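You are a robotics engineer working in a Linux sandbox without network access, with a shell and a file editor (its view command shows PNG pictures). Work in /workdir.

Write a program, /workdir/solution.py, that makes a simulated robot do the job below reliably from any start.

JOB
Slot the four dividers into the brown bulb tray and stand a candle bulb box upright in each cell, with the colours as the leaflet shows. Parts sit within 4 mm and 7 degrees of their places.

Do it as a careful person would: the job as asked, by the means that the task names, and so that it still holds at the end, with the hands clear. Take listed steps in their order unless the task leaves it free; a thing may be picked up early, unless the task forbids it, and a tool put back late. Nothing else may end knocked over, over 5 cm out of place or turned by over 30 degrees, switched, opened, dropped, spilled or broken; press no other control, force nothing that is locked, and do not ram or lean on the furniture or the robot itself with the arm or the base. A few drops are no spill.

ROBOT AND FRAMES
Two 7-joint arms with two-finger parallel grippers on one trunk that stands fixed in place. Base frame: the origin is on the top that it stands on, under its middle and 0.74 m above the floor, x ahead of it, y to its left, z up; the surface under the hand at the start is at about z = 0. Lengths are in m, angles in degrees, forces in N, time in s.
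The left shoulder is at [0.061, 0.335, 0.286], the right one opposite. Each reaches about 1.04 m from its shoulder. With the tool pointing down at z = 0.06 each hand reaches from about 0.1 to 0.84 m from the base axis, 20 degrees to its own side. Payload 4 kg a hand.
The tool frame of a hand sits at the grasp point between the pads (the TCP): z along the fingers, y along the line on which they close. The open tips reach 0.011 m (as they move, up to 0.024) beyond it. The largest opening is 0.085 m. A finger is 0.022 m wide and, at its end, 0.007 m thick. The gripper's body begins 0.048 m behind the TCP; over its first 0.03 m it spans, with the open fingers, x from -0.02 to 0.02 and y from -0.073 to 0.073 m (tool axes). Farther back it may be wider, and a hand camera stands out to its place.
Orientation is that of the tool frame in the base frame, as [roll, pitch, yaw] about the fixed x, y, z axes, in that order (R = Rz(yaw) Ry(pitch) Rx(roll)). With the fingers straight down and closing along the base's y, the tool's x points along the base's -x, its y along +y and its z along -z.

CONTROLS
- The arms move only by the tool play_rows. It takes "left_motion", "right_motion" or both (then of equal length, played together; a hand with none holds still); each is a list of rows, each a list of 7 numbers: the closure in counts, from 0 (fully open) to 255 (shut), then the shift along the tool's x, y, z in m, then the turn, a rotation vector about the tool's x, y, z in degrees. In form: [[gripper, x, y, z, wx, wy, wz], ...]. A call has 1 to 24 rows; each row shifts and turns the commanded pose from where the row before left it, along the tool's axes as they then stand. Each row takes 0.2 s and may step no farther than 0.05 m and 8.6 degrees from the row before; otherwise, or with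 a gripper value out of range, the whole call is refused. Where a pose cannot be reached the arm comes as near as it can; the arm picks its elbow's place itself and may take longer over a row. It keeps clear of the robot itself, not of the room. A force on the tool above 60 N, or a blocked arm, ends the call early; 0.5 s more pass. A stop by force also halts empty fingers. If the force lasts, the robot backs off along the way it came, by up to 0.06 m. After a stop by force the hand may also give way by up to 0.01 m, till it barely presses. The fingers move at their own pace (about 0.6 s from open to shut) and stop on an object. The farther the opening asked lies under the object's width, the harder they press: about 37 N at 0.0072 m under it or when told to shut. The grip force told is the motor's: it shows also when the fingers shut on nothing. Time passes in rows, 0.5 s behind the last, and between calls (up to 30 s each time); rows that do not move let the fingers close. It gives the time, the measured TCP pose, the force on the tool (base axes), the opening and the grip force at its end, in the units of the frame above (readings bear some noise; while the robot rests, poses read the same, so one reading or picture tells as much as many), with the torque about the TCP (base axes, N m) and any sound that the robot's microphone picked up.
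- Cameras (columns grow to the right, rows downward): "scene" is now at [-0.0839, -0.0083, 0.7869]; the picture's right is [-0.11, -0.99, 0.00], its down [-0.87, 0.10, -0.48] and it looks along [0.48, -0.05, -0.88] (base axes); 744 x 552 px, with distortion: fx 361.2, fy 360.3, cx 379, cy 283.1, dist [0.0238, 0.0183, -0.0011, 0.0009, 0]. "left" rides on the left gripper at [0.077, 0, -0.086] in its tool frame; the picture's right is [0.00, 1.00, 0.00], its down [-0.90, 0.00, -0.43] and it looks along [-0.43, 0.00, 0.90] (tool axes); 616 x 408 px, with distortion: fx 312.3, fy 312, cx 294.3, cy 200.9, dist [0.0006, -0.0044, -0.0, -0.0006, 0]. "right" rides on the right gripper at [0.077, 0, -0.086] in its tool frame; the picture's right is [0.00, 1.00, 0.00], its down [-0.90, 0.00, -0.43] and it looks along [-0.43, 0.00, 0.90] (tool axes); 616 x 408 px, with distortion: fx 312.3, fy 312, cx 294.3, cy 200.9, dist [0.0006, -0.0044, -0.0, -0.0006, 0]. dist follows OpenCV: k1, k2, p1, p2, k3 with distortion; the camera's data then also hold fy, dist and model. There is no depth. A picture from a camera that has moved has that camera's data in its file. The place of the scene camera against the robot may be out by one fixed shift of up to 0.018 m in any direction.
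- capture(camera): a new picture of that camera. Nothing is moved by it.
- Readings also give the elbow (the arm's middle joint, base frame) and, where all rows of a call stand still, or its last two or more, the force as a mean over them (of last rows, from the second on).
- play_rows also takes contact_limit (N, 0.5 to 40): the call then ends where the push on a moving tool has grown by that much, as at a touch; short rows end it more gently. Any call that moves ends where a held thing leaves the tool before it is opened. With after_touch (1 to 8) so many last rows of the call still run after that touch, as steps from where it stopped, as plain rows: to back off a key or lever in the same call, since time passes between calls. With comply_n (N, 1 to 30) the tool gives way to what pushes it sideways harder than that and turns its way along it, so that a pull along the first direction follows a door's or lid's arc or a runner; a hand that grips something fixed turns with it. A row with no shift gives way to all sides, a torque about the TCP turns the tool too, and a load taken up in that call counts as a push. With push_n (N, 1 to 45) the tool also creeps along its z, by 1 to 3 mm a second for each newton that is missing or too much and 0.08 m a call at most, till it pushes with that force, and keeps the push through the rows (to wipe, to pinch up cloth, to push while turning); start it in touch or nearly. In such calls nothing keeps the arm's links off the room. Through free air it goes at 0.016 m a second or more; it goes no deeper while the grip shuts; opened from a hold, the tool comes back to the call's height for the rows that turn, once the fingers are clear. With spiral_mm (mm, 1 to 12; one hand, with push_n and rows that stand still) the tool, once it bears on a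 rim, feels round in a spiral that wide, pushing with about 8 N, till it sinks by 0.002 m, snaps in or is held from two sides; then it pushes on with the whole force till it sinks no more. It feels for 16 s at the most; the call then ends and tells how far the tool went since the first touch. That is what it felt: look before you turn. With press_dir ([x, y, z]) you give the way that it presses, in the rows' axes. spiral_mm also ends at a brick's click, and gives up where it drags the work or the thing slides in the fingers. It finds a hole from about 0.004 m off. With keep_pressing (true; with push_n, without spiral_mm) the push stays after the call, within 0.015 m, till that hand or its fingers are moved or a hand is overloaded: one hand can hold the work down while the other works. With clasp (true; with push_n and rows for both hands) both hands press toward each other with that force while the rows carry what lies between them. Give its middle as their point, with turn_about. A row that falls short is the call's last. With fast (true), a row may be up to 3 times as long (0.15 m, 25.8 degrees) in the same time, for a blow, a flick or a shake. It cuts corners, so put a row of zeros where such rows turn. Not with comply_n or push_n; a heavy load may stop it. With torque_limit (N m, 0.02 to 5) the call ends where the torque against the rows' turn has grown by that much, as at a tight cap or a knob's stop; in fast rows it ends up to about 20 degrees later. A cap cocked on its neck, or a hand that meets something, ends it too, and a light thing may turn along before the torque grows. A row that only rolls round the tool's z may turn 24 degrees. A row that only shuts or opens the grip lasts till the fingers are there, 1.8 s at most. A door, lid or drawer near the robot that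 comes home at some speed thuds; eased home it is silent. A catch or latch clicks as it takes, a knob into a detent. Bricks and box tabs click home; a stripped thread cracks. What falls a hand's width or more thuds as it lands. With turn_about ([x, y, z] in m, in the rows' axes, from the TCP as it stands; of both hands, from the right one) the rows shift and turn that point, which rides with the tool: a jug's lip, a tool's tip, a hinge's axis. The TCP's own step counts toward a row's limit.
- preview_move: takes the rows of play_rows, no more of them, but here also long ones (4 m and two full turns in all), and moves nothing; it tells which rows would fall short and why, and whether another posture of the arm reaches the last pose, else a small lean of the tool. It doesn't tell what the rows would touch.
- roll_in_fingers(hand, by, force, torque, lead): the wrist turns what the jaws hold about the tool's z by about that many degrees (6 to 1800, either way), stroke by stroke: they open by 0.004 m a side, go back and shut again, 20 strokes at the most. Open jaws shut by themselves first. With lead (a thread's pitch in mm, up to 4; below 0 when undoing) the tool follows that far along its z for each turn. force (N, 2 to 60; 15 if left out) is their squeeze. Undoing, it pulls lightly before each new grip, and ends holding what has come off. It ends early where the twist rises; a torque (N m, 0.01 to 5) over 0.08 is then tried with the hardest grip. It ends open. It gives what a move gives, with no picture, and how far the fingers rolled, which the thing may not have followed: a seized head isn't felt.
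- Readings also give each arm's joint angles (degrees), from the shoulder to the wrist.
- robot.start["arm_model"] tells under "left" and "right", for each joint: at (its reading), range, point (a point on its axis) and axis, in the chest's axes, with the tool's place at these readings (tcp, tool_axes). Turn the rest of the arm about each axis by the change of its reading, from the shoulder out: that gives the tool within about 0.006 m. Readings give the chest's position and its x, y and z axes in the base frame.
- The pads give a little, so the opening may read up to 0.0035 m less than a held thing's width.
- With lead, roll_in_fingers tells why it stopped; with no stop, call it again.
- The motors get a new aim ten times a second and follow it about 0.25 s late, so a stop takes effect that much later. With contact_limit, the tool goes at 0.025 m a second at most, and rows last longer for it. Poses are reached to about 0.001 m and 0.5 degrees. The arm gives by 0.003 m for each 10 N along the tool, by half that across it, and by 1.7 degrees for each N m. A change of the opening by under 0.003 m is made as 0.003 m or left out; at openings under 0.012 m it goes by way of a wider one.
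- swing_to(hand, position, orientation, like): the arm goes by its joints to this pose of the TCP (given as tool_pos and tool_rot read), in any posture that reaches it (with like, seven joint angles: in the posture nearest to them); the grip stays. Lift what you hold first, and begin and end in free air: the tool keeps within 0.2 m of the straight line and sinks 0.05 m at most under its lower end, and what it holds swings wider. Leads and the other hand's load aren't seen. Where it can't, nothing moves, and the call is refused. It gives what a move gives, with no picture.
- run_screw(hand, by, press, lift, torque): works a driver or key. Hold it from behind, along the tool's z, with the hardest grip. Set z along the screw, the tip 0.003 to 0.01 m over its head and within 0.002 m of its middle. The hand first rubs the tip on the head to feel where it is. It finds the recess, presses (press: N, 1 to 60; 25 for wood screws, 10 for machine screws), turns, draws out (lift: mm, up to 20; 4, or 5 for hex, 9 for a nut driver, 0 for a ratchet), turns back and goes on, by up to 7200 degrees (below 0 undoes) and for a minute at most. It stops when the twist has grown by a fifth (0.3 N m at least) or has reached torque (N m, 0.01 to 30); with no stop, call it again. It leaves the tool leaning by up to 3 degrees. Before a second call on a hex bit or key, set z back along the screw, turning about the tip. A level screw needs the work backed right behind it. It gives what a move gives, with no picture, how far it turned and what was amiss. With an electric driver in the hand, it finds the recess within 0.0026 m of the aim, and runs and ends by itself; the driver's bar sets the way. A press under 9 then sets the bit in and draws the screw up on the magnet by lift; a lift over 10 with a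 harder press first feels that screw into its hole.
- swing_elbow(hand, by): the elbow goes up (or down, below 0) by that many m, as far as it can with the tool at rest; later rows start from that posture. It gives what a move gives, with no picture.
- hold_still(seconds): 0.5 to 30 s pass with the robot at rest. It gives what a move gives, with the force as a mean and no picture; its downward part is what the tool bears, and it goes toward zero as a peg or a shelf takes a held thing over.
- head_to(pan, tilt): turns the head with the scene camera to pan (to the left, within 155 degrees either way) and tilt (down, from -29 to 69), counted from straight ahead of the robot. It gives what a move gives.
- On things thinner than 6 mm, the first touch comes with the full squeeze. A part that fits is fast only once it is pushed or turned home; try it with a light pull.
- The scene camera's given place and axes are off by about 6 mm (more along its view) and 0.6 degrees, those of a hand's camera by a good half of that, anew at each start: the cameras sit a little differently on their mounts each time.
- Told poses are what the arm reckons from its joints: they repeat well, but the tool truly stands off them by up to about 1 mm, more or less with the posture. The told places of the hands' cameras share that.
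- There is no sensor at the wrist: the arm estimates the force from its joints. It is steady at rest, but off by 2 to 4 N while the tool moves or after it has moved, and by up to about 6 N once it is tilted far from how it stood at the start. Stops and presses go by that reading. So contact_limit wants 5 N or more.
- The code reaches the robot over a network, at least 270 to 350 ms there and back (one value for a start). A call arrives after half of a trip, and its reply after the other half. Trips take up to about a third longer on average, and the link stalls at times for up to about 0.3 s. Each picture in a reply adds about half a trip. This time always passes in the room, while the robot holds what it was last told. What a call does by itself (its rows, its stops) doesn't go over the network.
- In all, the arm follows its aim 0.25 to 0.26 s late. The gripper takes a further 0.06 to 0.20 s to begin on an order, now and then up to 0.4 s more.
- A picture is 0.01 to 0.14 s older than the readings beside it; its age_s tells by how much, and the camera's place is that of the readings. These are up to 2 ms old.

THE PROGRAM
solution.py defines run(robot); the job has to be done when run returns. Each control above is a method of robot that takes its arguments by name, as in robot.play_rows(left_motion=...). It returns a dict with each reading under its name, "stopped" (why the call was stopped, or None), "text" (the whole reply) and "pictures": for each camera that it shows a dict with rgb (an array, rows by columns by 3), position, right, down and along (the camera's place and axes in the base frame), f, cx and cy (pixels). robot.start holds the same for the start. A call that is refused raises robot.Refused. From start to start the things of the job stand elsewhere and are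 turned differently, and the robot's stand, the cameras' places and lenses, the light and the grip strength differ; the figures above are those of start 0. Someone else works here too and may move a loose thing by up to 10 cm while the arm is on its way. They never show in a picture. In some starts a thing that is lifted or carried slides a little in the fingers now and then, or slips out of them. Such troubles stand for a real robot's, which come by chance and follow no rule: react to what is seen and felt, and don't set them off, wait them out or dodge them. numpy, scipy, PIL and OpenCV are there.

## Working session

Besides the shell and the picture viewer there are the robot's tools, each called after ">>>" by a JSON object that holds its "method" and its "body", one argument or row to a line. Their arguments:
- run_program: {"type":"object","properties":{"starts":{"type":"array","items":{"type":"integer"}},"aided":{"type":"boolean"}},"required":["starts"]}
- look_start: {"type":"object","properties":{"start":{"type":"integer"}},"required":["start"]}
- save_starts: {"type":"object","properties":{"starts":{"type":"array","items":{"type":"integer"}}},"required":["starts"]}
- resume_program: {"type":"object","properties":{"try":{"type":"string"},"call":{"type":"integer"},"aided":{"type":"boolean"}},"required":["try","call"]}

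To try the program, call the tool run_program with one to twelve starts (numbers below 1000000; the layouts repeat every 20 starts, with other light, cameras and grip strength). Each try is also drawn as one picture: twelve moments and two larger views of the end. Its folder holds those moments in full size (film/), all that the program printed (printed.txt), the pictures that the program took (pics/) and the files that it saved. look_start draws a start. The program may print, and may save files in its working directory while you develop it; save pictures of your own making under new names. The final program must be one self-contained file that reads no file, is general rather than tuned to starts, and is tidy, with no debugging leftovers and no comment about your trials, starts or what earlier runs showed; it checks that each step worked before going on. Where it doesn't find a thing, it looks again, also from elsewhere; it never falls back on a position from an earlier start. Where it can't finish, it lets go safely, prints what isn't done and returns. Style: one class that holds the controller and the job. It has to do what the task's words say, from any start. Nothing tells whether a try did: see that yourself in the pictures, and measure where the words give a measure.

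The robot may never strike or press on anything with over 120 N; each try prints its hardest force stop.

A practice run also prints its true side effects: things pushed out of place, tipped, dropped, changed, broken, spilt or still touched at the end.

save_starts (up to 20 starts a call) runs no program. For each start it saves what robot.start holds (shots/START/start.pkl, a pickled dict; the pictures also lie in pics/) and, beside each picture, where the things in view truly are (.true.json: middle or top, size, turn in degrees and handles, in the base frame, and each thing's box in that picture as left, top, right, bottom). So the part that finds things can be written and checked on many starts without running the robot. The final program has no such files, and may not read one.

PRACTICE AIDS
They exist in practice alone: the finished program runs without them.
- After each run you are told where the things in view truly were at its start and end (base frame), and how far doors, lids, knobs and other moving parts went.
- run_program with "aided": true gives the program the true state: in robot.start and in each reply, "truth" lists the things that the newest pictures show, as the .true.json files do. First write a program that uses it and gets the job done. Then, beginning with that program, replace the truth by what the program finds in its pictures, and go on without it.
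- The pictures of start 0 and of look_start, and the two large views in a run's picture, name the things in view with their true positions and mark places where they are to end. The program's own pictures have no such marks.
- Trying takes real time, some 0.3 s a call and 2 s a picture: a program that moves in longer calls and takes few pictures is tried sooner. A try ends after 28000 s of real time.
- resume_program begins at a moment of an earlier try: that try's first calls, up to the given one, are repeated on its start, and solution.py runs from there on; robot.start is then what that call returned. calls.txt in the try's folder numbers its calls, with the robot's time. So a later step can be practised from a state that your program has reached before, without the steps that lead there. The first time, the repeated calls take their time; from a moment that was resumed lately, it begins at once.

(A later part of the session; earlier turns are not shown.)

>>> {"method": "run_program", "body": {
  "starts": [10,11,12,13,14,15,16,17,18,19,0,1],
  "aided": true
}}

```text
start 10: the program ran to its end; ended at 471 s after 224 calls; force stops 0; side effects: none; picture: runs/009_start10/film.png
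truly, at the start (base frame, m): long divider middle [0.318, 0.326, 0.039], turned -108.0 degrees; short divider middle [0.204, 0.363, 0.039], turned -108.0 degrees; short divider middle [0.242, 0.351, 0.039], turned -108.0 degrees; short divider middle [0.28, 0.339, 0.039], turned -108.0 degrees; green candle bulb box middle [0.389, -0.259, 0.05], turned -29.0 degrees; blue candle bulb box middle [0.085, -0.079, 0.05], turned 89.0 degrees; blue candle bulb box middle [0.122, 0.02, 0.05], turned 14.0 degrees; orange candle bulb box middle [0.401, -0.109, 0.05], turned -140.0 degrees; orange candle bulb box middle [0.241, -0.256, 0.05], turned -3.0 degrees; blue candle bulb box middle [0.455, -0.255, 0.05], turned 102.0 degrees; blue candle bulb box middle [0.319, -0.189, 0.05], turned 67.0 degrees; green candle bulb box middle [0.218, -0.001, 0.05], turned -94.0 degrees; bulb tray leaflet middle [0.561, 0.155, 0.133], turned -91.0 degrees; grip shell middle [0.465, 0.574, 0.009], turned 0.0 degrees; brown bulb tray middle [0.34, 0.095, 0.04], turned -90.0 degrees; black thumb nut middle [0.357, 0.581, 0.008], turned -90.0 degrees
truly, at the end (base frame, m): long divider middle [0.339, 0.096, 0.042], turned -90.0 degrees; short divider middle [0.34, 0.052, 0.042], turned 180.0 degrees; short divider middle [0.34, 0.139, 0.042], turned 179.0 degrees; short divider middle [0.34, 0.096, 0.042], turned -179.0 degrees; green candle bulb box middle [0.361, 0.16, 0.063], turned 89.0 degrees; blue candle bulb box middle [0.318, 0.073, 0.063], turned 0.0 degrees; blue candle bulb box middle [0.361, 0.073, 0.063], turned -90.0 degrees; orange candle bulb box middle [0.361, 0.031, 0.063], turned -180.0 degrees; orange candle bulb box middle [0.317, 0.161, 0.063], turned 0.0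 degrees; blue candle bulb box middle [0.361, 0.118, 0.063], turned -180.0 degrees; blue candle bulb box middle [0.319, 0.118, 0.063], turned 180.0 degrees; green candle bulb box middle [0.318, 0.032, 0.063], turned -90.0 degrees; divider rack middle [0.261, 0.345, 0.013], turned -108.0 degrees; blue tape roll middle [0.262, 0.585, 0.024], turned -90.0 degrees; black thumb nut middle [0.357, 0.581, 0.008], turned -90.0 degrees; bulb tray leaflet middle [0.561, 0.155, 0.133], turned -91.0 degrees
long short short short 0 0, 0 1, 0 2,     SLIDE [-0.1 -0.2  4.6] 0 236.4
0 3, 1 0, 1 2, 1 1, 1 3, 1 3, END

start 11: the program ran to its end; ended at 469 s after 222 calls; force stops 0; side effects: none; picture: runs/009_start11/film.png
truly, at the start (base frame, m): long divider middle [0.341, 0.297, 0.039], turned -74.0 degrees; short divider middle [0.226, 0.263, 0.039], turned -74.0 degrees; short divider middle [0.264, 0.274, 0.039], turned -74.0 degrees; short divider middle [0.303, 0.286, 0.039], turned -74.0 degrees; green candle bulb box middle [0.41, -0.188, 0.05], turned -84.0 degrees; blue candle bulb box middle [0.486, -0.283, 0.05], turned -172.0 degrees; blue candle bulb box middle [0.309, -0.293, 0.05], turned 178.0 degrees; orange candle bulb box middle [0.102, -0.249, 0.05], turned 16.0 degrees; orange candle bulb box middle [0.178, 0.052, 0.05], turned 133.0 degrees; blue candle bulb box middle [0.304, -0.38, 0.05], turned 26.0 degrees; blue candle bulb box middle [0.184, -0.073, 0.05], turned -6.0 degrees; green candle bulb box middle [0.246, -0.483, 0.05], turned 7.0 degrees; brown bulb tray middle [0.34, -0.005, 0.04], turned -90.0 degrees; bulb tray leaflet middle [0.566, -0.02, 0.133], turned -85.0 degrees; divider rack middle [0.283, 0.28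, 0.013], turned -74.0 degrees
truly, at the end (base frame, m): long divider middle [0.34, -0.004, 0.042], turned -90.0 degrees; short divider middle [0.34, -0.048, 0.042], turned -179.0 degrees; short divider middle [0.34, 0.039, 0.042], turned -180.0 degrees; short divider middle [0.34, -0.005, 0.042], turned 179.0 degrees; green candle bulb box middle [0.361, 0.06, 0.063], turned -90.0 degrees; blue candle bulb box middle [0.362, -0.026, 0.063], turned -180.0 degrees; blue candle bulb box middle [0.319, 0.017, 0.063], turned -90.0 degrees; orange candle bulb box middle [0.318, 0.06, 0.063], turned 0.0 degrees; orange candle bulb box middle [0.361, -0.069, 0.063], turned 0.0 degrees; blue candle bulb box middle [0.318, -0.026, 0.063], turned 90.0 degrees; blue candle bulb box middle [0.362, 0.017, 0.063], turned 0.0 degrees; green candle bulb box middle [0.319, -0.07, 0.063], turned 90.0 degrees; blue tape roll middle [0.262, 0.485, 0.024], turned -90.0 degrees; divider rack middle [0.283, 0.28, 0.013], turned -74.0 degrees; black thumb nut middle [0.357, 0.481, 0.008], turned -90.0 degrees; grip shell middle [0.465, 0.474, 0.009], turned 0.0 degrees
long short short short 0 0, 0 1, 0 2, 0 3, 1 0, 1 2, 1 1, 1 3, 1 3, END

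start 12: the program ran to its end; ended at 507 s after 258 calls; force stops 0; side effects: none; picture: runs/009_start12/film.png
truly, at the start (base frame, m): long divider middle [0.288, 0.235, 0.039], turned -127.0 degrees; short divider middle [0.191, 0.307, 0.039], turned -127.0 degrees; short divider middle [0.223, 0.283, 0.039], turned -127.0 degrees; short divider middle [0.255, 0.259, 0.039], turned -127.0 degrees; green candle bulb box middle [-0.03, -0.27, 0.05], turned -173.0 degrees; blue candle bulb box middle [0.236, -0.221, 0.05], turned 10.0 degrees; blue candle bulb box middle [0.252, -0.14, 0.05], turned -144.0 degrees; orange candle bulb box middle [0.359, -0.07, 0.05], turned -160.0 degrees; orange candle bulb box middle [0.154, -0.222, 0.05], turned 115.0 degrees; blue candle bulb box middle [0.354, -0.23, 0.05], turned 38.0 degrees; blue candle bulb box middle [0.179, -0.128, 0.05], turned 27.0 degrees; green candle bulb box middle [0.224, -0.348, 0.05], turned -61.0 degrees; bulb tray leaflet middle [0.511, 0.082, 0.133], turned -92.0 degrees; brown bulb tray middle [0.24, 0.045, 0.04], turned -90.0 degrees; grip shell middle [0.365, 0.524, 0.009], turned 0.0 degrees; divider rack middle [0.239, 0.271, 0.013], turned -127.0 degrees
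truly, at the end (base frame, m): long divider middle [0.24, 0.046, 0.042], turned -91.0 degrees; short divider middle [0.24, 0.002, 0.042], turned 179.0 degrees; short divider middle [0.24, 0.09, 0.042], turned 179.0 degrees; short divider middle [0.241, 0.045, 0.042], turned 179.0 degrees; green candle bulb box middle [-0.03, -0.27, 0.05], turned -173.0 degrees; blue candle bulb box middle [0.218, 0.025, 0.063], turned -1.0 degrees; blue candle bulb box middle [0.262, 0.067, 0.063], turned -91.0 degrees; orange candle bulb box middle [0.26, -0.019, 0.063], turned 89.0 degrees; orange candle bulb box middle [0.22, 0.112, 0.063], turned 89.0 degrees; blue candle bulb box middle [0.261, 0.023, 0.063], turned 89.0 degrees; blue candle bulb box middle [0.22, 0.068, 0.063], turned 89.0 degrees; green candle bulb box middle [0.262, 0.11, 0.063], turned -2.0 degrees; divider rack middle [0.239, 0.271, 0.013], turned -127.0 degrees; grip shell middle [0.365, 0.524, 0.009], turned 0.0 degrees; black thumb nut middle [0.257, 0.531, 0.008], turned -90.0 degrees; black thumb nut middle [0.257, 0.598, 0.008], turned -90.0 degrees
long short short short 0 0, 0 1, 0 2, 0 3, 0 3, 1 0, TROUBLE no grasp ([], 305.0) [0.263 0.11  0.179]
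NEW {'name': 'green candle bulb box', 'centre': [-0.03, -0.27, 0.05], 'size': [0.038, 0.038, 0.1], 'yaw': -173.0, 'tilt': 0, 'foot_top_z': [0.0, 0.1]} 305.0
1 0, TROUBLE no grasp ([], 316.5) [ 0.33 -0.33  0.38]
NEW {'name': 'green candle bulb box', 'centre': [-0.03, -0.27, 0.05], 'size': [0.038, 0.038, 0.1], 'yaw': -173.0, 'tilt': 0, 'foot_top_z': [0.0, 0.1]} 316.5
1 0, TROUBLE no grasp ([], 324.4) [ 0.33 -0.33  0.38]
NEW {'name': 'green candle bulb box', 'centre': [-0.03, -0.27, 0.05], 'size': [0.038, 0.038, 0.1], 'yaw': -173.0, 'tilt': 0, 'foot_top_z': [0.0, 0.1]} 324.4
1 0, TROUBLE no grasp ([], 332.1) [ 0.33 -0.33  0.38]
NEW {'name': 'green candle bulb box', 'centre': [-0.03, -0.27, 0.05], 'size': [0.038, 0.038, 0.1], 'yaw': -173.0, 'tilt': 0, 'foot_top_z': [0.0, 0.1]} 332.1
1 2, 1 1, 1 1, 1 3, 1 3, END

start 13: the program ran to its end; ended at 44 s after 21 calls; force stops 0; side effects: divider long is still touched; picture: runs/009_start13/film.png
truly, at the start (base frame, m): long divider middle [0.286, 0.082, 0.039], turned -81.0 degrees; short divider middle [0.168, 0.063, 0.039], turned -81.0 degrees; short divider middle [0.208, 0.069, 0.039], turned -81.0 degrees; short divider middle [0.247, 0.076, 0.039], turned -81.0 degrees; green candle bulb box middle [0.266, -0.591, 0.05], turned 61.0 degrees; blue candle bulb box middle [0.316, -0.399, 0.05], turned -175.0 degrees; orange candle bulb box middle [0.165, -0.39, 0.05], turned -81.0 degrees; orange candle bulb box middle [0.327, -0.51, 0.05], turned -114.0 degrees; blue candle bulb box middle [0.427, -0.392, 0.05], turned 45.0 degrees; blue candle bulb box middle [0.166, -0.3, 0.05], turned -70.0 degrees; green candle bulb box middle [0.235, -0.211, 0.05], turned -106.0 degrees; bulb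 tray leaflet middle [0.602, -0.21, 0.133], turned -91.0 degrees; brown bulb tray middle [0.34, -0.205, 0.04], turned -90.0 degrees; grip shell middle [0.465, 0.274, 0.009], turned 0.0 degrees; divider rack middle [0.227, 0.072, 0.013], turned -81.0 degrees
truly, at the end (base frame, m): long divider middle [0.286, 0.082, 0.164], turned -81.0 degrees; short divider middle [0.168, 0.063, 0.039], turned -81.0 degrees; short divider middle [0.207, 0.069, 0.039], turned -81.0 degrees; short divider middle [0.247, 0.076, 0.039], turned -81.0 degrees; green candle bulb box middle [0.266, -0.591, 0.05], turned 61.0 degrees; blue candle bulb box middle [0.106, -0.457, 0.05], turned -96.0 degrees; blue candle bulb box middle [0.316, -0.399, 0.05], turned -175.0 degrees; orange candle bulb box middle [0.165, -0.39, 0.05], turned -81.0 degrees; orange candle bulb box middle [0.327, -0.51, 0.05], turned -114.0 degrees; blue candle bulb box middle [0.427, -0.392, 0.05], turned 45.0 degrees; blue candle bulb box middle [0.166, -0.3, 0.05], turned -70.0 degrees; green candle bulb box middle [0.235, -0.211, 0.05], turned -106.0 degrees; divider rack middle [0.227, 0.072, 0.013], turned -81.0 degrees; blue tape roll middle [0.262, 0.285, 0.024], turned -90.0 degrees; black thumb nut middle [0.357, 0.281, 0.008], turned -90.0 degrees; grip shell middle [0.465, 0.274, 0.009], turned 0.0 degrees
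long TROUBLE no place ([], 43.2) [0.286 0.082 0.197]

start 14: the program ran to its end; ended at 519 s after 251 calls; force stops 0; side effects: none; picture: runs/009_start14/film.png
truly, at the start (base frame, m): long divider middle [0.3, 0.242, 0.039], turned -82.0 degrees; short divider middle [0.181, 0.226, 0.039], turned -82.0 degrees; short divider middle [0.221, 0.231, 0.039], turned -82.0 degrees; short divider middle [0.261, 0.237, 0.039], turned -82.0 degrees; green candle bulb box middle [0.267, -0.281, 0.05], turned 156.0 degrees; blue candle bulb box middle [0.428, -0.205, 0.05], turned -110.0 degrees; blue candle bulb box middle [0.17, 0.095, 0.05], turned -30.0 degrees; orange candle bulb box middle [0.164, -0.115, 0.05], turned 156.0 degrees; orange candle bulb box middle [0.205, -0.39, 0.05], turned 124.0 degrees; blue candle bulb box middle [0.213, -0.193, 0.05], turned 10.0 degrees; blue candle bulb box middle [0.591, -0.319, 0.05], turned -1.0 degrees; green candle bulb box middle [0.462, -0.072, 0.05], turned 172.0 degrees; bulb tray leaflet middle [0.622, -0.016, 0.133], turned -91.0 degrees; grip shell middle [0.465, 0.474, 0.009], turned 0.0 degrees; brown bulb tray middle [0.34, -0.005, 0.04], turned -90.0 degrees; black thumb nut middle [0.357, 0.481, 0.008], turned -90.0 degrees
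truly, at the end (base frame, m): long divider middle [0.339, -0.004, 0.042], turned -90.0 degrees; short divider middle [0.34, -0.047, 0.042], turned 180.0 degrees; short divider middle [0.339, 0.04, 0.042], turned 180.0 degrees; short divider middle [0.34, -0.005, 0.042], turned 179.0 degrees; green candle bulb box middle [0.318, -0.069, 0.063], turned -180.0 degrees; blue candle bulb box middle [0.361, -0.026, 0.063], turned -90.0 degrees; blue candle bulb box middle [0.362, 0.018, 0.063], turned -90.0 degrees; orange candle bulb box middle [0.361, -0.069, 0.063], turned 90.0 degrees; orange candle bulb box middle [0.318, 0.061, 0.063], turned 180.0 degrees; blue candle bulb box middle [0.318, -0.026, 0.063], turned -1.0 degrees; blue candle bulb box middle [0.319, 0.019, 0.063], turned 90.0 degrees; green candle bulb box middle [0.361, 0.061, 0.063], turned 88.0 degrees; blue tape roll middle [0.262, 0.485, 0.024], turned -90.0 degrees; black thumb nut middle [0.357, 0.481, 0.008], turned -90.0 degrees; divider rack middle [0.241, 0.234, 0.013], turned -82.0 degrees; grip shell middle [0.465, 0.474, 0.009], turned 0.0 degrees
long short short short 0 0, 0 1, 0 2, 0 3, 1 0,     SLIDE [0.3 0.  3.3] 0 293.8
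1 0, 1 2, 1 1, 1 1, 1 3, 1 3, END

start 15: the program ran to its end; ended at 457 s after 232 calls; force stops 0; side effects: none; picture: runs/009_start15/film.png
truly, at the start (base frame, m): long divider middle [0.494, 0.216, 0.039], turned -79.0 degrees; short divider middle [0.377, 0.192, 0.039], turned -79.0 degrees; short divider middle [0.416, 0.2, 0.039], turned -79.0 degrees; short divider middle [0.455, 0.208, 0.039], turned -79.0 degrees; green candle bulb box middle [0.304, -0.236, 0.05], turned 137.0 degrees; blue candle bulb box middle [0.326, -0.485, 0.05], turned -46.0 degrees; blue candle bulb box middle [0.361, -0.306, 0.05], turned -140.0 degrees; orange candle bulb box middle [0.221, 0.008, 0.05], turned 35.0 degrees; orange candle bulb box middle [0.151, -0.257, 0.05], turned 119.0 degrees; blue candle bulb box middle [0.412, -0.4, 0.05], turned -105.0 degrees; blue candle bulb box middle [0.382, -0.235, 0.05], turned -13.0 degrees; green candle bulb box middle [0.194, -0.362, 0.05], turned -27.0 degrees; divider rack middle [0.435, 0.204, 0.013], turned -79.0 degrees; bulb tray leaflet middle [0.603, -0.118, 0.133], turned -87.0 degrees; brown bulb tray middle [0.34, -0.055, 0.04], turned -90.0 degrees; grip shell middle [0.465, 0.424, 0.009], turned 0.0 degrees
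truly, at the end (base frame, m): long divider middle [0.34, -0.054, 0.042], turned -90.0 degrees; short divider middle [0.34, -0.098, 0.042], turned 180.0 degrees; short divider middle [0.34, -0.011, 0.042], turned -180.0 degrees; short divider middle [0.34, -0.054, 0.042], turned -179.0 degrees; green candle bulb box middle [0.361, 0.01, 0.063], turned 90.0 degrees; blue candle bulb box middle [0.36, -0.075, 0.063], turned 0.0 degrees; blue candle bulb box middle [0.36, -0.032, 0.063], turned -90.0 degrees; orange candle bulb box middle [0.36, -0.119, 0.063], turned -90.0 degrees; orange candle bulb box middle [0.318, 0.01, 0.063], turned 91.0 degrees; blue candle bulb box middle [0.318, -0.033, 0.063], turned -90.0 degrees; blue candle bulb box middle [0.319, -0.076, 0.063], turned 0.0 degrees; green candle bulb box middle [0.317, -0.119, 0.063], turned 0.0 degrees; blue tape roll middle [0.262, 0.435, 0.024], turned -90.0 degrees; black thumb nut middle [0.357, 0.431, 0.008], turned -90.0 degrees; black thumb nut middle [0.357, 0.498, 0.008], turned -90.0 degrees; grip shell middle [0.465, 0.424, 0.009], turned 0.0 degrees
long short short short 0 0, 0 1, 0 2, 0 3, 1 0, 1 0, 1 2, 1 1, 1 3, 1 3, END

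start 16: the program ran to its end; ended at 462 s after 224 calls; force stops 0; side effects: candle is still touched; picture: runs/009_start16/film.png
truly, at the start (base frame, m): long divider middle [0.349, 0.294, 0.039], turned -62.0 degrees; short divider middle [0.243, 0.237, 0.039], turned -62.0 degrees; short divider middle [0.278, 0.256, 0.039], turned -62.0 degrees; short divider middle [0.314, 0.275, 0.039], turned -62.0 degrees; green candle bulb box middle [0.337, -0.183, 0.05], turned 93.0 degrees; blue candle bulb box middle [0.249, 0.143, 0.05], turned -32.0 degrees; blue candle bulb box middle [0.207, 0.001, 0.05], turned -118.0 degrees; orange candle bulb box middle [0.353, -0.296, 0.05], turned -11.0 degrees; orange candle bulb box middle [0.461, -0.283, 0.05], turned 105.0 degrees; blue candle bulb box middle [0.471, -0.411, 0.05], turned -120.0 degrees; blue candle bulb box middle [0.242, -0.402, 0.05], turned 7.0 degrees; green candle bulb box middle [0.133, -0.227, 0.05], turned -101.0 degrees; bulb tray leaflet middle [0.562, 0.01, 0.133], turned -86.0 degrees; divider rack middle [0.296, 0.266, 0.013], turned -62.0 degrees; grip shell middle [0.465, 0.474, 0.009], turned 0.0 degrees; brown bulb tray middle [0.34, -0.005, 0.04], turned -90.0 degrees
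truly, at the end (base frame, m): long divider middle [0.34, -0.005, 0.042], turned -90.0 degrees; short divider middle [0.34, -0.048, 0.042], turned 0.0 degrees; short divider middle [0.339, 0.039, 0.042], turned 177.0 degrees; short divider middle [0.34, -0.005, 0.042], turned 179.0 degrees; green candle bulb box middle [0.361, 0.06, 0.063], turned 89.0 degrees; blue candle bulb box middle [0.361, -0.027, 0.063], turned -90.0 degrees; blue candle bulb box middle [0.361, 0.016, 0.063], turned 178.0 degrees; orange candle bulb box middle [0.31, 0.069, 0.119], turned 89.0 degrees; orange candle bulb box middle [0.36, -0.07, 0.063], turned 90.0 degrees; blue candle bulb box middle [0.319, 0.017, 0.063], turned -2.0 degrees; blue candle bulb box middle [0.318, -0.027, 0.063], turned -179.0 degrees; green candle bulb box middle [0.319, -0.069, 0.063], turned 0.0 degrees; brown bulb tray middle [0.339, -0.005, 0.04], turned -90.0 degrees; divider rack middle [0.296, 0.265, 0.013], turned -62.0 degrees; bulb tray leaflet middle [0.562, 0.01, 0.133], turned -86.0 degrees; blue tape roll middle [0.262, 0.485, 0.024], turned -90.0 degrees
long short short short 0 0, 0 1, 0 2, 0 3, 1 0, 1 0, 1 2, 1 1, 1 1, 1 3, TROUBLE stopped in row 15 (right hand): the force on the tool changed by as much as was asked; the commanded pose now  ([], 461.5) [0.303 0.077 0.172]

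start 17: the program ran to its end; ended at 537 s after 276 calls; force stops 0; side effects: none; picture: runs/009_start17/film.png
truly, at the start (base frame, m): long divider middle [0.42, 0.186, 0.039], turned -76.0 degrees; short divider middle [0.304, 0.157, 0.039], turned -76.0 degrees; short divider middle [0.343, 0.166, 0.039], turned -76.0 degrees; short divider middle [0.381, 0.176, 0.039], turned -76.0 degrees; green candle bulb box middle [0.376, -0.473, 0.05], turned -136.0 degrees; blue candle bulb box middle [0.139, -0.391, 0.05], turned 21.0 degrees; blue candle bulb box middle [0.269, -0.279, 0.05], turned 99.0 degrees; orange candle bulb box middle [0.367, -0.266, 0.05], turned -17.0 degrees; orange candle bulb box middle [0.128, -0.158, 0.05], turned -166.0 degrees; blue candle bulb box middle [0.591, -0.351, 0.05], turned 19.0 degrees; blue candle bulb box middle [0.455, -0.074, 0.05], turned -104.0 degrees; green candle bulb box middle [0.421, -0.396, 0.05], turned 178.0 degrees; bulb tray leaflet middle [0.602, -0.087, 0.133], turned -91.0 degrees; divider rack middle [0.362, 0.171, 0.013], turned -76.0 degrees; brown bulb tray middle [0.34, -0.105, 0.04], turned -90.0 degrees; grip shell middle [0.465, 0.374, 0.009], turned 0.0 degrees
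truly, at the end (base frame, m): long divider middle [0.34, -0.106, 0.042], turned -90.0 degrees; short divider middle [0.34, -0.149, 0.042], turned -180.0 degrees; short divider middle [0.34, -0.063, 0.042], turned 180.0 degrees; short divider middle [0.34, -0.106, 0.042], turned -180.0 degrees; green candle bulb box middle [0.361, -0.041, 0.063], turned -89.0 degrees; blue candle bulb box middle [0.318, -0.128, 0.063], turned 0.0 degrees; blue candle bulb box middle [0.318, -0.084, 0.063], turned 90.0 degrees; orange candle bulb box middle [0.361, -0.171, 0.063], turned 0.0 degrees; orange candle bulb box middle [0.317, -0.041, 0.063], turned -91.0 degrees; blue candle bulb box middle [0.361, -0.083, 0.063], turned 90.0 degrees; blue candle bulb box middle [0.361, -0.127, 0.063], turned 180.0 degrees; green candle bulb box middle [0.319, -0.17, 0.063], turned -90.0 degrees; blue tape roll middle [0.262, 0.385, 0.024], turned -90.0 degrees; black thumb nut middle [0.357, 0.381, 0.008], turned -90.0 degrees; black thumb nut middle [0.357, 0.448, 0.008], turned -90.0 degrees; grip shell middle [0.465, 0.374, 0.009], turned 0.0 degrees
long TROUBLE stopped in row 5 (left hand): the held thing left the tool; the commanded pose is now the measured one ([], 29.9) [0.42  0.186 0.156]
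NEW {'name': 'long divider', 'centre': [0.419, 0.186, 0.039], 'size': [0.191, 0.003, 0.058], 'yaw': -76.0, 'tilt': 1, 'foot_top_z': [0.01, 0.068]} 29.9
long short short short 0 0, 0 1, 0 1, 0 2,     SLIDE [0.3 0.1 6.2] 0 281.7
0 3, 1 0, 1 2,     SLIDE [-0.2 -0.1  2.6] 0 396.1
1 1, 1 1, 1 3, 1 3, END

start 18: the program ran to its end; ended at 528 s after 269 calls; force stops 0; side effects: candle is still touched; picture: runs/009_start18/film.png
truly, at the start (base frame, m): long divider middle [0.353, 0.243, 0.039], turned -118.0 degrees; short divider middle [0.247, 0.299, 0.039], turned -118.0 degrees; short divider middle [0.283, 0.28, 0.039], turned -118.0 degrees; short divider middle [0.318, 0.261, 0.039], turned -118.0 degrees; green candle bulb box middle [0.582, -0.18, 0.05], turned 92.0 degrees; blue candle bulb box middle [0.174, -0.309, 0.05], turned -68.0 degrees; blue candle bulb box middle [0.396, -0.231, 0.05], turned -92.0 degrees; orange candle bulb box middle [0.397, -0.329, 0.05], turned 11.0 degrees; orange candle bulb box middle [0.175, -0.43, 0.05], turned -3.0 degrees; blue candle bulb box middle [0.3, -0.161, 0.05], turned 53.0 degrees; blue candle bulb box middle [0.181, -0.03, 0.05], turned 165.0 degrees; green candle bulb box middle [0.385, -0.456, 0.05], turned 177.0 degrees; bulb tray leaflet middle [0.556, 0.088, 0.133], turned -94.0 degrees; brown bulb tray middle [0.34, -0.005, 0.04], turned -90.0 degrees; divider rack middle [0.3, 0.271, 0.013], turned -118.0 degrees; grip shell middle [0.465, 0.474, 0.009], turned 0.0 degrees
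truly, at the end (base frame, m): long divider middle [0.34, -0.006, 0.042], turned -90.0 degrees; short divider middle [0.34, -0.049, 0.042], turned -179.0 degrees; short divider middle [0.339, 0.038, 0.042], turned 179.0 degrees; short divider middle [0.34, -0.006, 0.042], turned -179.0 degrees; green candle bulb box middle [0.319, -0.071, 0.063], turned 91.0 degrees; blue candle bulb box middle [0.318, -0.028, 0.063], turned -89.0 degrees; blue candle bulb box middle [0.362, -0.028, 0.063], turned -89.0 degrees; orange candle bulb box middle [0.362, -0.07, 0.063], turned 1.0 degrees; orange candle bulb box middle [0.312, 0.067, 0.119], turned 0.0 degrees; blue candle bulb box middle [0.318, 0.015, 0.063], turned 1.0 degrees; blue candle bulb box middle [0.361, 0.016, 0.063], turned -180.0 degrees; green candle bulb box middle [0.361, 0.059, 0.063], turned -91.0 degrees; brown bulb tray middle [0.34, -0.006, 0.04], turned -90.0 degrees; divider rack middle [0.3, 0.27, 0.013], turned -118.0 degrees; bulb tray leaflet middle [0.556, 0.088, 0.133], turned -94.0 degrees; blue tape roll middle [0.262, 0.485, 0.024], turned -90.0 degrees
long     SLIDE [ 0.1 -0.2  2.9] 0 26.5
short short short TROUBLE stopped in row 6 (left hand): the held thing left the tool; the commanded pose is now the measured one (['heard: thud'], 106.8) [0.257 0.32  0.197]
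NEW {'name': 'short divider', 'centre': [0.257, 0.316, 0.039], 'size': [0.082, 0.003, 0.058], 'yaw': -118.0, 'tilt': 6, 'foot_top_z': [0.01, 0.068]} 106.8
short 0 0, 0 1, 0 2, 0 3, 0 3,     SLIDE [0.3 0.5 2.8] 0 329.2
1 0, 1 2, 1 1, 1 1, 1 3, 1 3, TROUBLE stopped in row 13 (right hand): the force on the tool changed by as much as was asked; the commanded pose now  ([], 527.4) [0.303 0.076 0.176]

start 19: the program ran to its end; ended at 482 s after 230 calls; force stops 0; side effects: none; picture: runs/009_start19/film.png
truly, at the start (base frame, m): long divider middle [0.296, 0.215, 0.039], turned -83.0 degrees; short divider middle [0.177, 0.2, 0.039], turned -83.0 degrees; short divider middle [0.216, 0.205, 0.039], turned -83.0 degrees; short divider middle [0.256, 0.21, 0.039], turned -83.0 degrees; green candle bulb box middle [0.555, -0.364, 0.05], turned 93.0 degrees; blue candle bulb box middle [0.063, -0.184, 0.05], turned 159.0 degrees; blue candle bulb box middle [0.231, 0.071, 0.05], turned 32.0 degrees; orange candle bulb box middle [0.369, -0.214, 0.05], turned 176.0 degrees; orange candle bulb box middle [0.479, -0.301, 0.05], turned -141.0 degrees; blue candle bulb box middle [0.455, -0.081, 0.05], turned 161.0 degrees; blue candle bulb box middle [0.217, -0.097, 0.05], turned -73.0 degrees; green candle bulb box middle [0.226, -0.214, 0.05], turned 10.0 degrees; bulb tray leaflet middle [0.607, 0.012, 0.133], turned -90.0 degrees; brown bulb tray middle [0.34, -0.005, 0.04], turned -90.0 degrees; grip shell middle [0.465, 0.474, 0.009], turned 0.0 degrees; black thumb nut middle [0.357, 0.481, 0.008], turned -90.0 degrees
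truly, at the end (base frame, m): long divider middle [0.34, -0.005, 0.042], turned -90.0 degrees; short divider middle [0.34, -0.049, 0.042], turned -179.0 degrees; short divider middle [0.34, 0.039, 0.042], turned -179.0 degrees; short divider middle [0.34, -0.005, 0.042], turned -180.0 degrees; green candle bulb box middle [0.318, -0.07, 0.063], turned -180.0 degrees; blue candle bulb box middle [0.32, -0.029, 0.063], turned -179.0 degrees; blue candle bulb box middle [0.361, -0.026, 0.063], turned 91.0 degrees; orange candle bulb box middle [0.361, -0.069, 0.063], turned 90.0 degrees; orange candle bulb box middle [0.318, 0.059, 0.063], turned -90.0 degrees; blue candle bulb box middle [0.361, 0.016, 0.063], turned 90.0 degrees; blue candle bulb box middle [0.318, 0.017, 0.063], turned -90.0 degrees; green candle bulb box middle [0.226, -0.214, 0.05], turned 10.0 degrees; blue tape roll middle [0.262, 0.485, 0.024], turned -90.0 degrees; black thumb nut middle [0.357, 0.481, 0.008], turned -90.0 degrees; grip shell middle [0.465, 0.474, 0.009], turned 0.0 degrees; black thumb nut middle [0.357, 0.548, 0.008], turned -90.0 degrees
long short short short 0 0, 0 1, 0 2, 0 3, NEW {'name': 'green candle bulb box', 'centre': [0.555, -0.364, 0.05], 'size': [0.038, 0.038, 0.1], 'yaw': 93.0, 'tilt': 0, 'foot_top_z': [0.0, 0.1]} 276.2
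    SLIDE [-273.6 -135.6  128.3] 0 276.2
1 0, 1 2, 1 1, 1 1, 1 3, END

start 0: the program ran to its end; ended at 457 s after 225 calls; force stops 0; side effects: none; picture: runs/009_start0/film.png
truly, at the start (base frame, m): long divider middle [0.363, 0.2, 0.039], turned -110.0 degrees; short divider middle [0.251, 0.241, 0.039], turned -110.0 degrees; short divider middle [0.288, 0.227, 0.039], turned -110.0 degrees; short divider middle [0.326, 0.214, 0.039], turned -110.0 degrees; green candle bulb box middle [0.438, -0.342, 0.05], turned 166.0 degrees; blue candle bulb box middle [0.267, -0.37, 0.05], turned 9.0 degrees; blue candle bulb box middle [0.351, -0.308, 0.05], turned 167.0 degrees; orange candle bulb box middle [0.173, -0.401, 0.05], turned -64.0 degrees; orange candle bulb box middle [0.389, -0.446, 0.05], turned 60.0 degrees; blue candle bulb box middle [0.382, -0.208, 0.05], turned 157.0 degrees; blue candle bulb box middle [0.268, -0.248, 0.05], turned 179.0 degrees; green candle bulb box middle [0.192, -0.044, 0.05], turned 156.0 degrees; bulb tray leaflet middle [0.552, 0.051, 0.133], turned -91.0 degrees; brown bulb tray middle [0.34, -0.005, 0.04], turned -90.0 degrees; divider rack middle [0.307, 0.221, 0.013], turned -110.0 degrees
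truly, at the end (base frame, m): long divider middle [0.34, -0.005, 0.042], turned -89.0 degrees; short divider middle [0.341, -0.048, 0.042], turned -179.0 degrees; short divider middle [0.34, 0.038, 0.042], turned -180.0 degrees; short divider middle [0.34, -0.005, 0.042], turned -179.0 degrees; green candle bulb box middle [0.36, 0.06, 0.063], turned -180.0 degrees; blue candle bulb box middle [0.319, -0.027, 0.063], turned -179.0 degrees; blue candle bulb box middle [0.362, 0.017, 0.063], turned -89.0 degrees; orange candle bulb box middle [0.317, 0.06, 0.063], turned -90.0 degrees; orange candle bulb box middle [0.361, -0.069, 0.063], turned 91.0 degrees; blue candle bulb box middle [0.362, -0.027, 0.063], turned -179.0 degrees; blue candle bulb box middle [0.318, 0.017, 0.063], turned -90.0 degrees; green candle bulb box middle [0.32, -0.069, 0.063], turned 91.0 degrees; blue tape roll middle [0.262, 0.485, 0.024], turned -90.0 degrees; black thumb nut middle [0.357, 0.481, 0.008], turned -90.0 degrees; divider rack middle [0.306, 0.221, 0.013], turned -110.0 degrees; grip shell middle [0.465, 0.474, 0.009], turned 0.0 degrees
long short short short 0 0, 0 1, 0 2,     SLIDE [-0.2 -0.1  1.6] 0 214.9
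0 3, 1 0,     SLIDE [-0.8 -0.2  2.9] 0 280.2
1 2, 1 1,     SLIDE [-0.   0.6  4.9] 0 367.0
1 3, 1 3, END

start 1: the program ran to its end; ended at 487 s after 233 calls; force stops 0; side effects: none; picture: runs/009_start1/film.png
truly, at the start (base frame, m): long divider middle [0.411, 0.227, 0.039], turned -100.0 degrees; short divider middle [0.293, 0.249, 0.039], turned -100.0 degrees; short divider middle [0.333, 0.242, 0.039], turned -100.0 degrees; short divider middle [0.372, 0.235, 0.039], turned -100.0 degrees; green candle bulb box middle [0.205, -0.125, 0.05], turned -84.0 degrees; blue candle bulb box middle [0.397, 0.057, 0.05], turned 75.0 degrees; blue candle bulb box middle [0.229, -0.331, 0.05], turned -25.0 degrees; orange candle bulb box middle [0.138, -0.268, 0.05], turned 45.0 degrees; orange candle bulb box middle [0.042, -0.092, 0.05], turned -54.0 degrees; blue candle bulb box middle [0.371, -0.121, 0.05], turned -103.0 degrees; blue candle bulb box middle [0.519, -0.24, 0.05], turned -177.0 degrees; green candle bulb box middle [0.34, -0.267, 0.05], turned -6.0 degrees; bulb tray leaflet middle [0.559, 0.054, 0.133], turned -92.0 degrees; divider rack middle [0.352, 0.238, 0.013], turned -100.0 degrees; brown bulb tray middle [0.29, 0.045, 0.04], turned -90.0 degrees
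truly, at the end (base frame, m): long divider middle [0.29, 0.046, 0.042], turned -90.0 degrees; short divider middle [0.29, 0.002, 0.042], turned -180.0 degrees; short divider middle [0.29, 0.089, 0.042], turned 178.0 degrees; short divider middle [0.29, 0.046, 0.042], turned -180.0 degrees; green candle bulb box middle [0.268, -0.019, 0.063], turned 0.0 degrees; blue candle bulb box middle [0.311, 0.024, 0.063], turned 0.0 degrees; blue candle bulb box middle [0.268, 0.024, 0.063], turned 0.0 degrees; orange candle bulb box middle [0.268, 0.111, 0.063], turned 0.0 degrees; orange candle bulb box middle [0.31, -0.019, 0.063], turned -90.0 degrees; blue candle bulb box middle [0.311, 0.067, 0.063], turned -90.0 degrees; blue candle bulb box middle [0.268, 0.068, 0.063], turned -90.0 degrees; green candle bulb box middle [0.311, 0.111, 0.063], turned 0.0 degrees; divider rack middle [0.352, 0.238, 0.013], turned -100.0 degrees; black thumb nut middle [0.307, 0.531, 0.008], turned -90.0 degrees; blue tape roll middle [0.212, 0.535, 0.024], turned -90.0 degrees; grip shell middle [0.415, 0.524, 0.009], turned 0.0 degrees
long     SLIDE [-1.7 -0.1 -0.3] 0 29.1
short short short 0 0, 0 1,     SLIDE [0.3 0.1 4. ] 0 193.1
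0 2, 0 3, 1 0, 1 2,     SLIDE [ 0.  -0.3  7.2] 0 332.6
1 1, 1 1, 1 3, 1 3,     SLIDE [ 1.1 -0.4  8.9] 0 453.7
END
```

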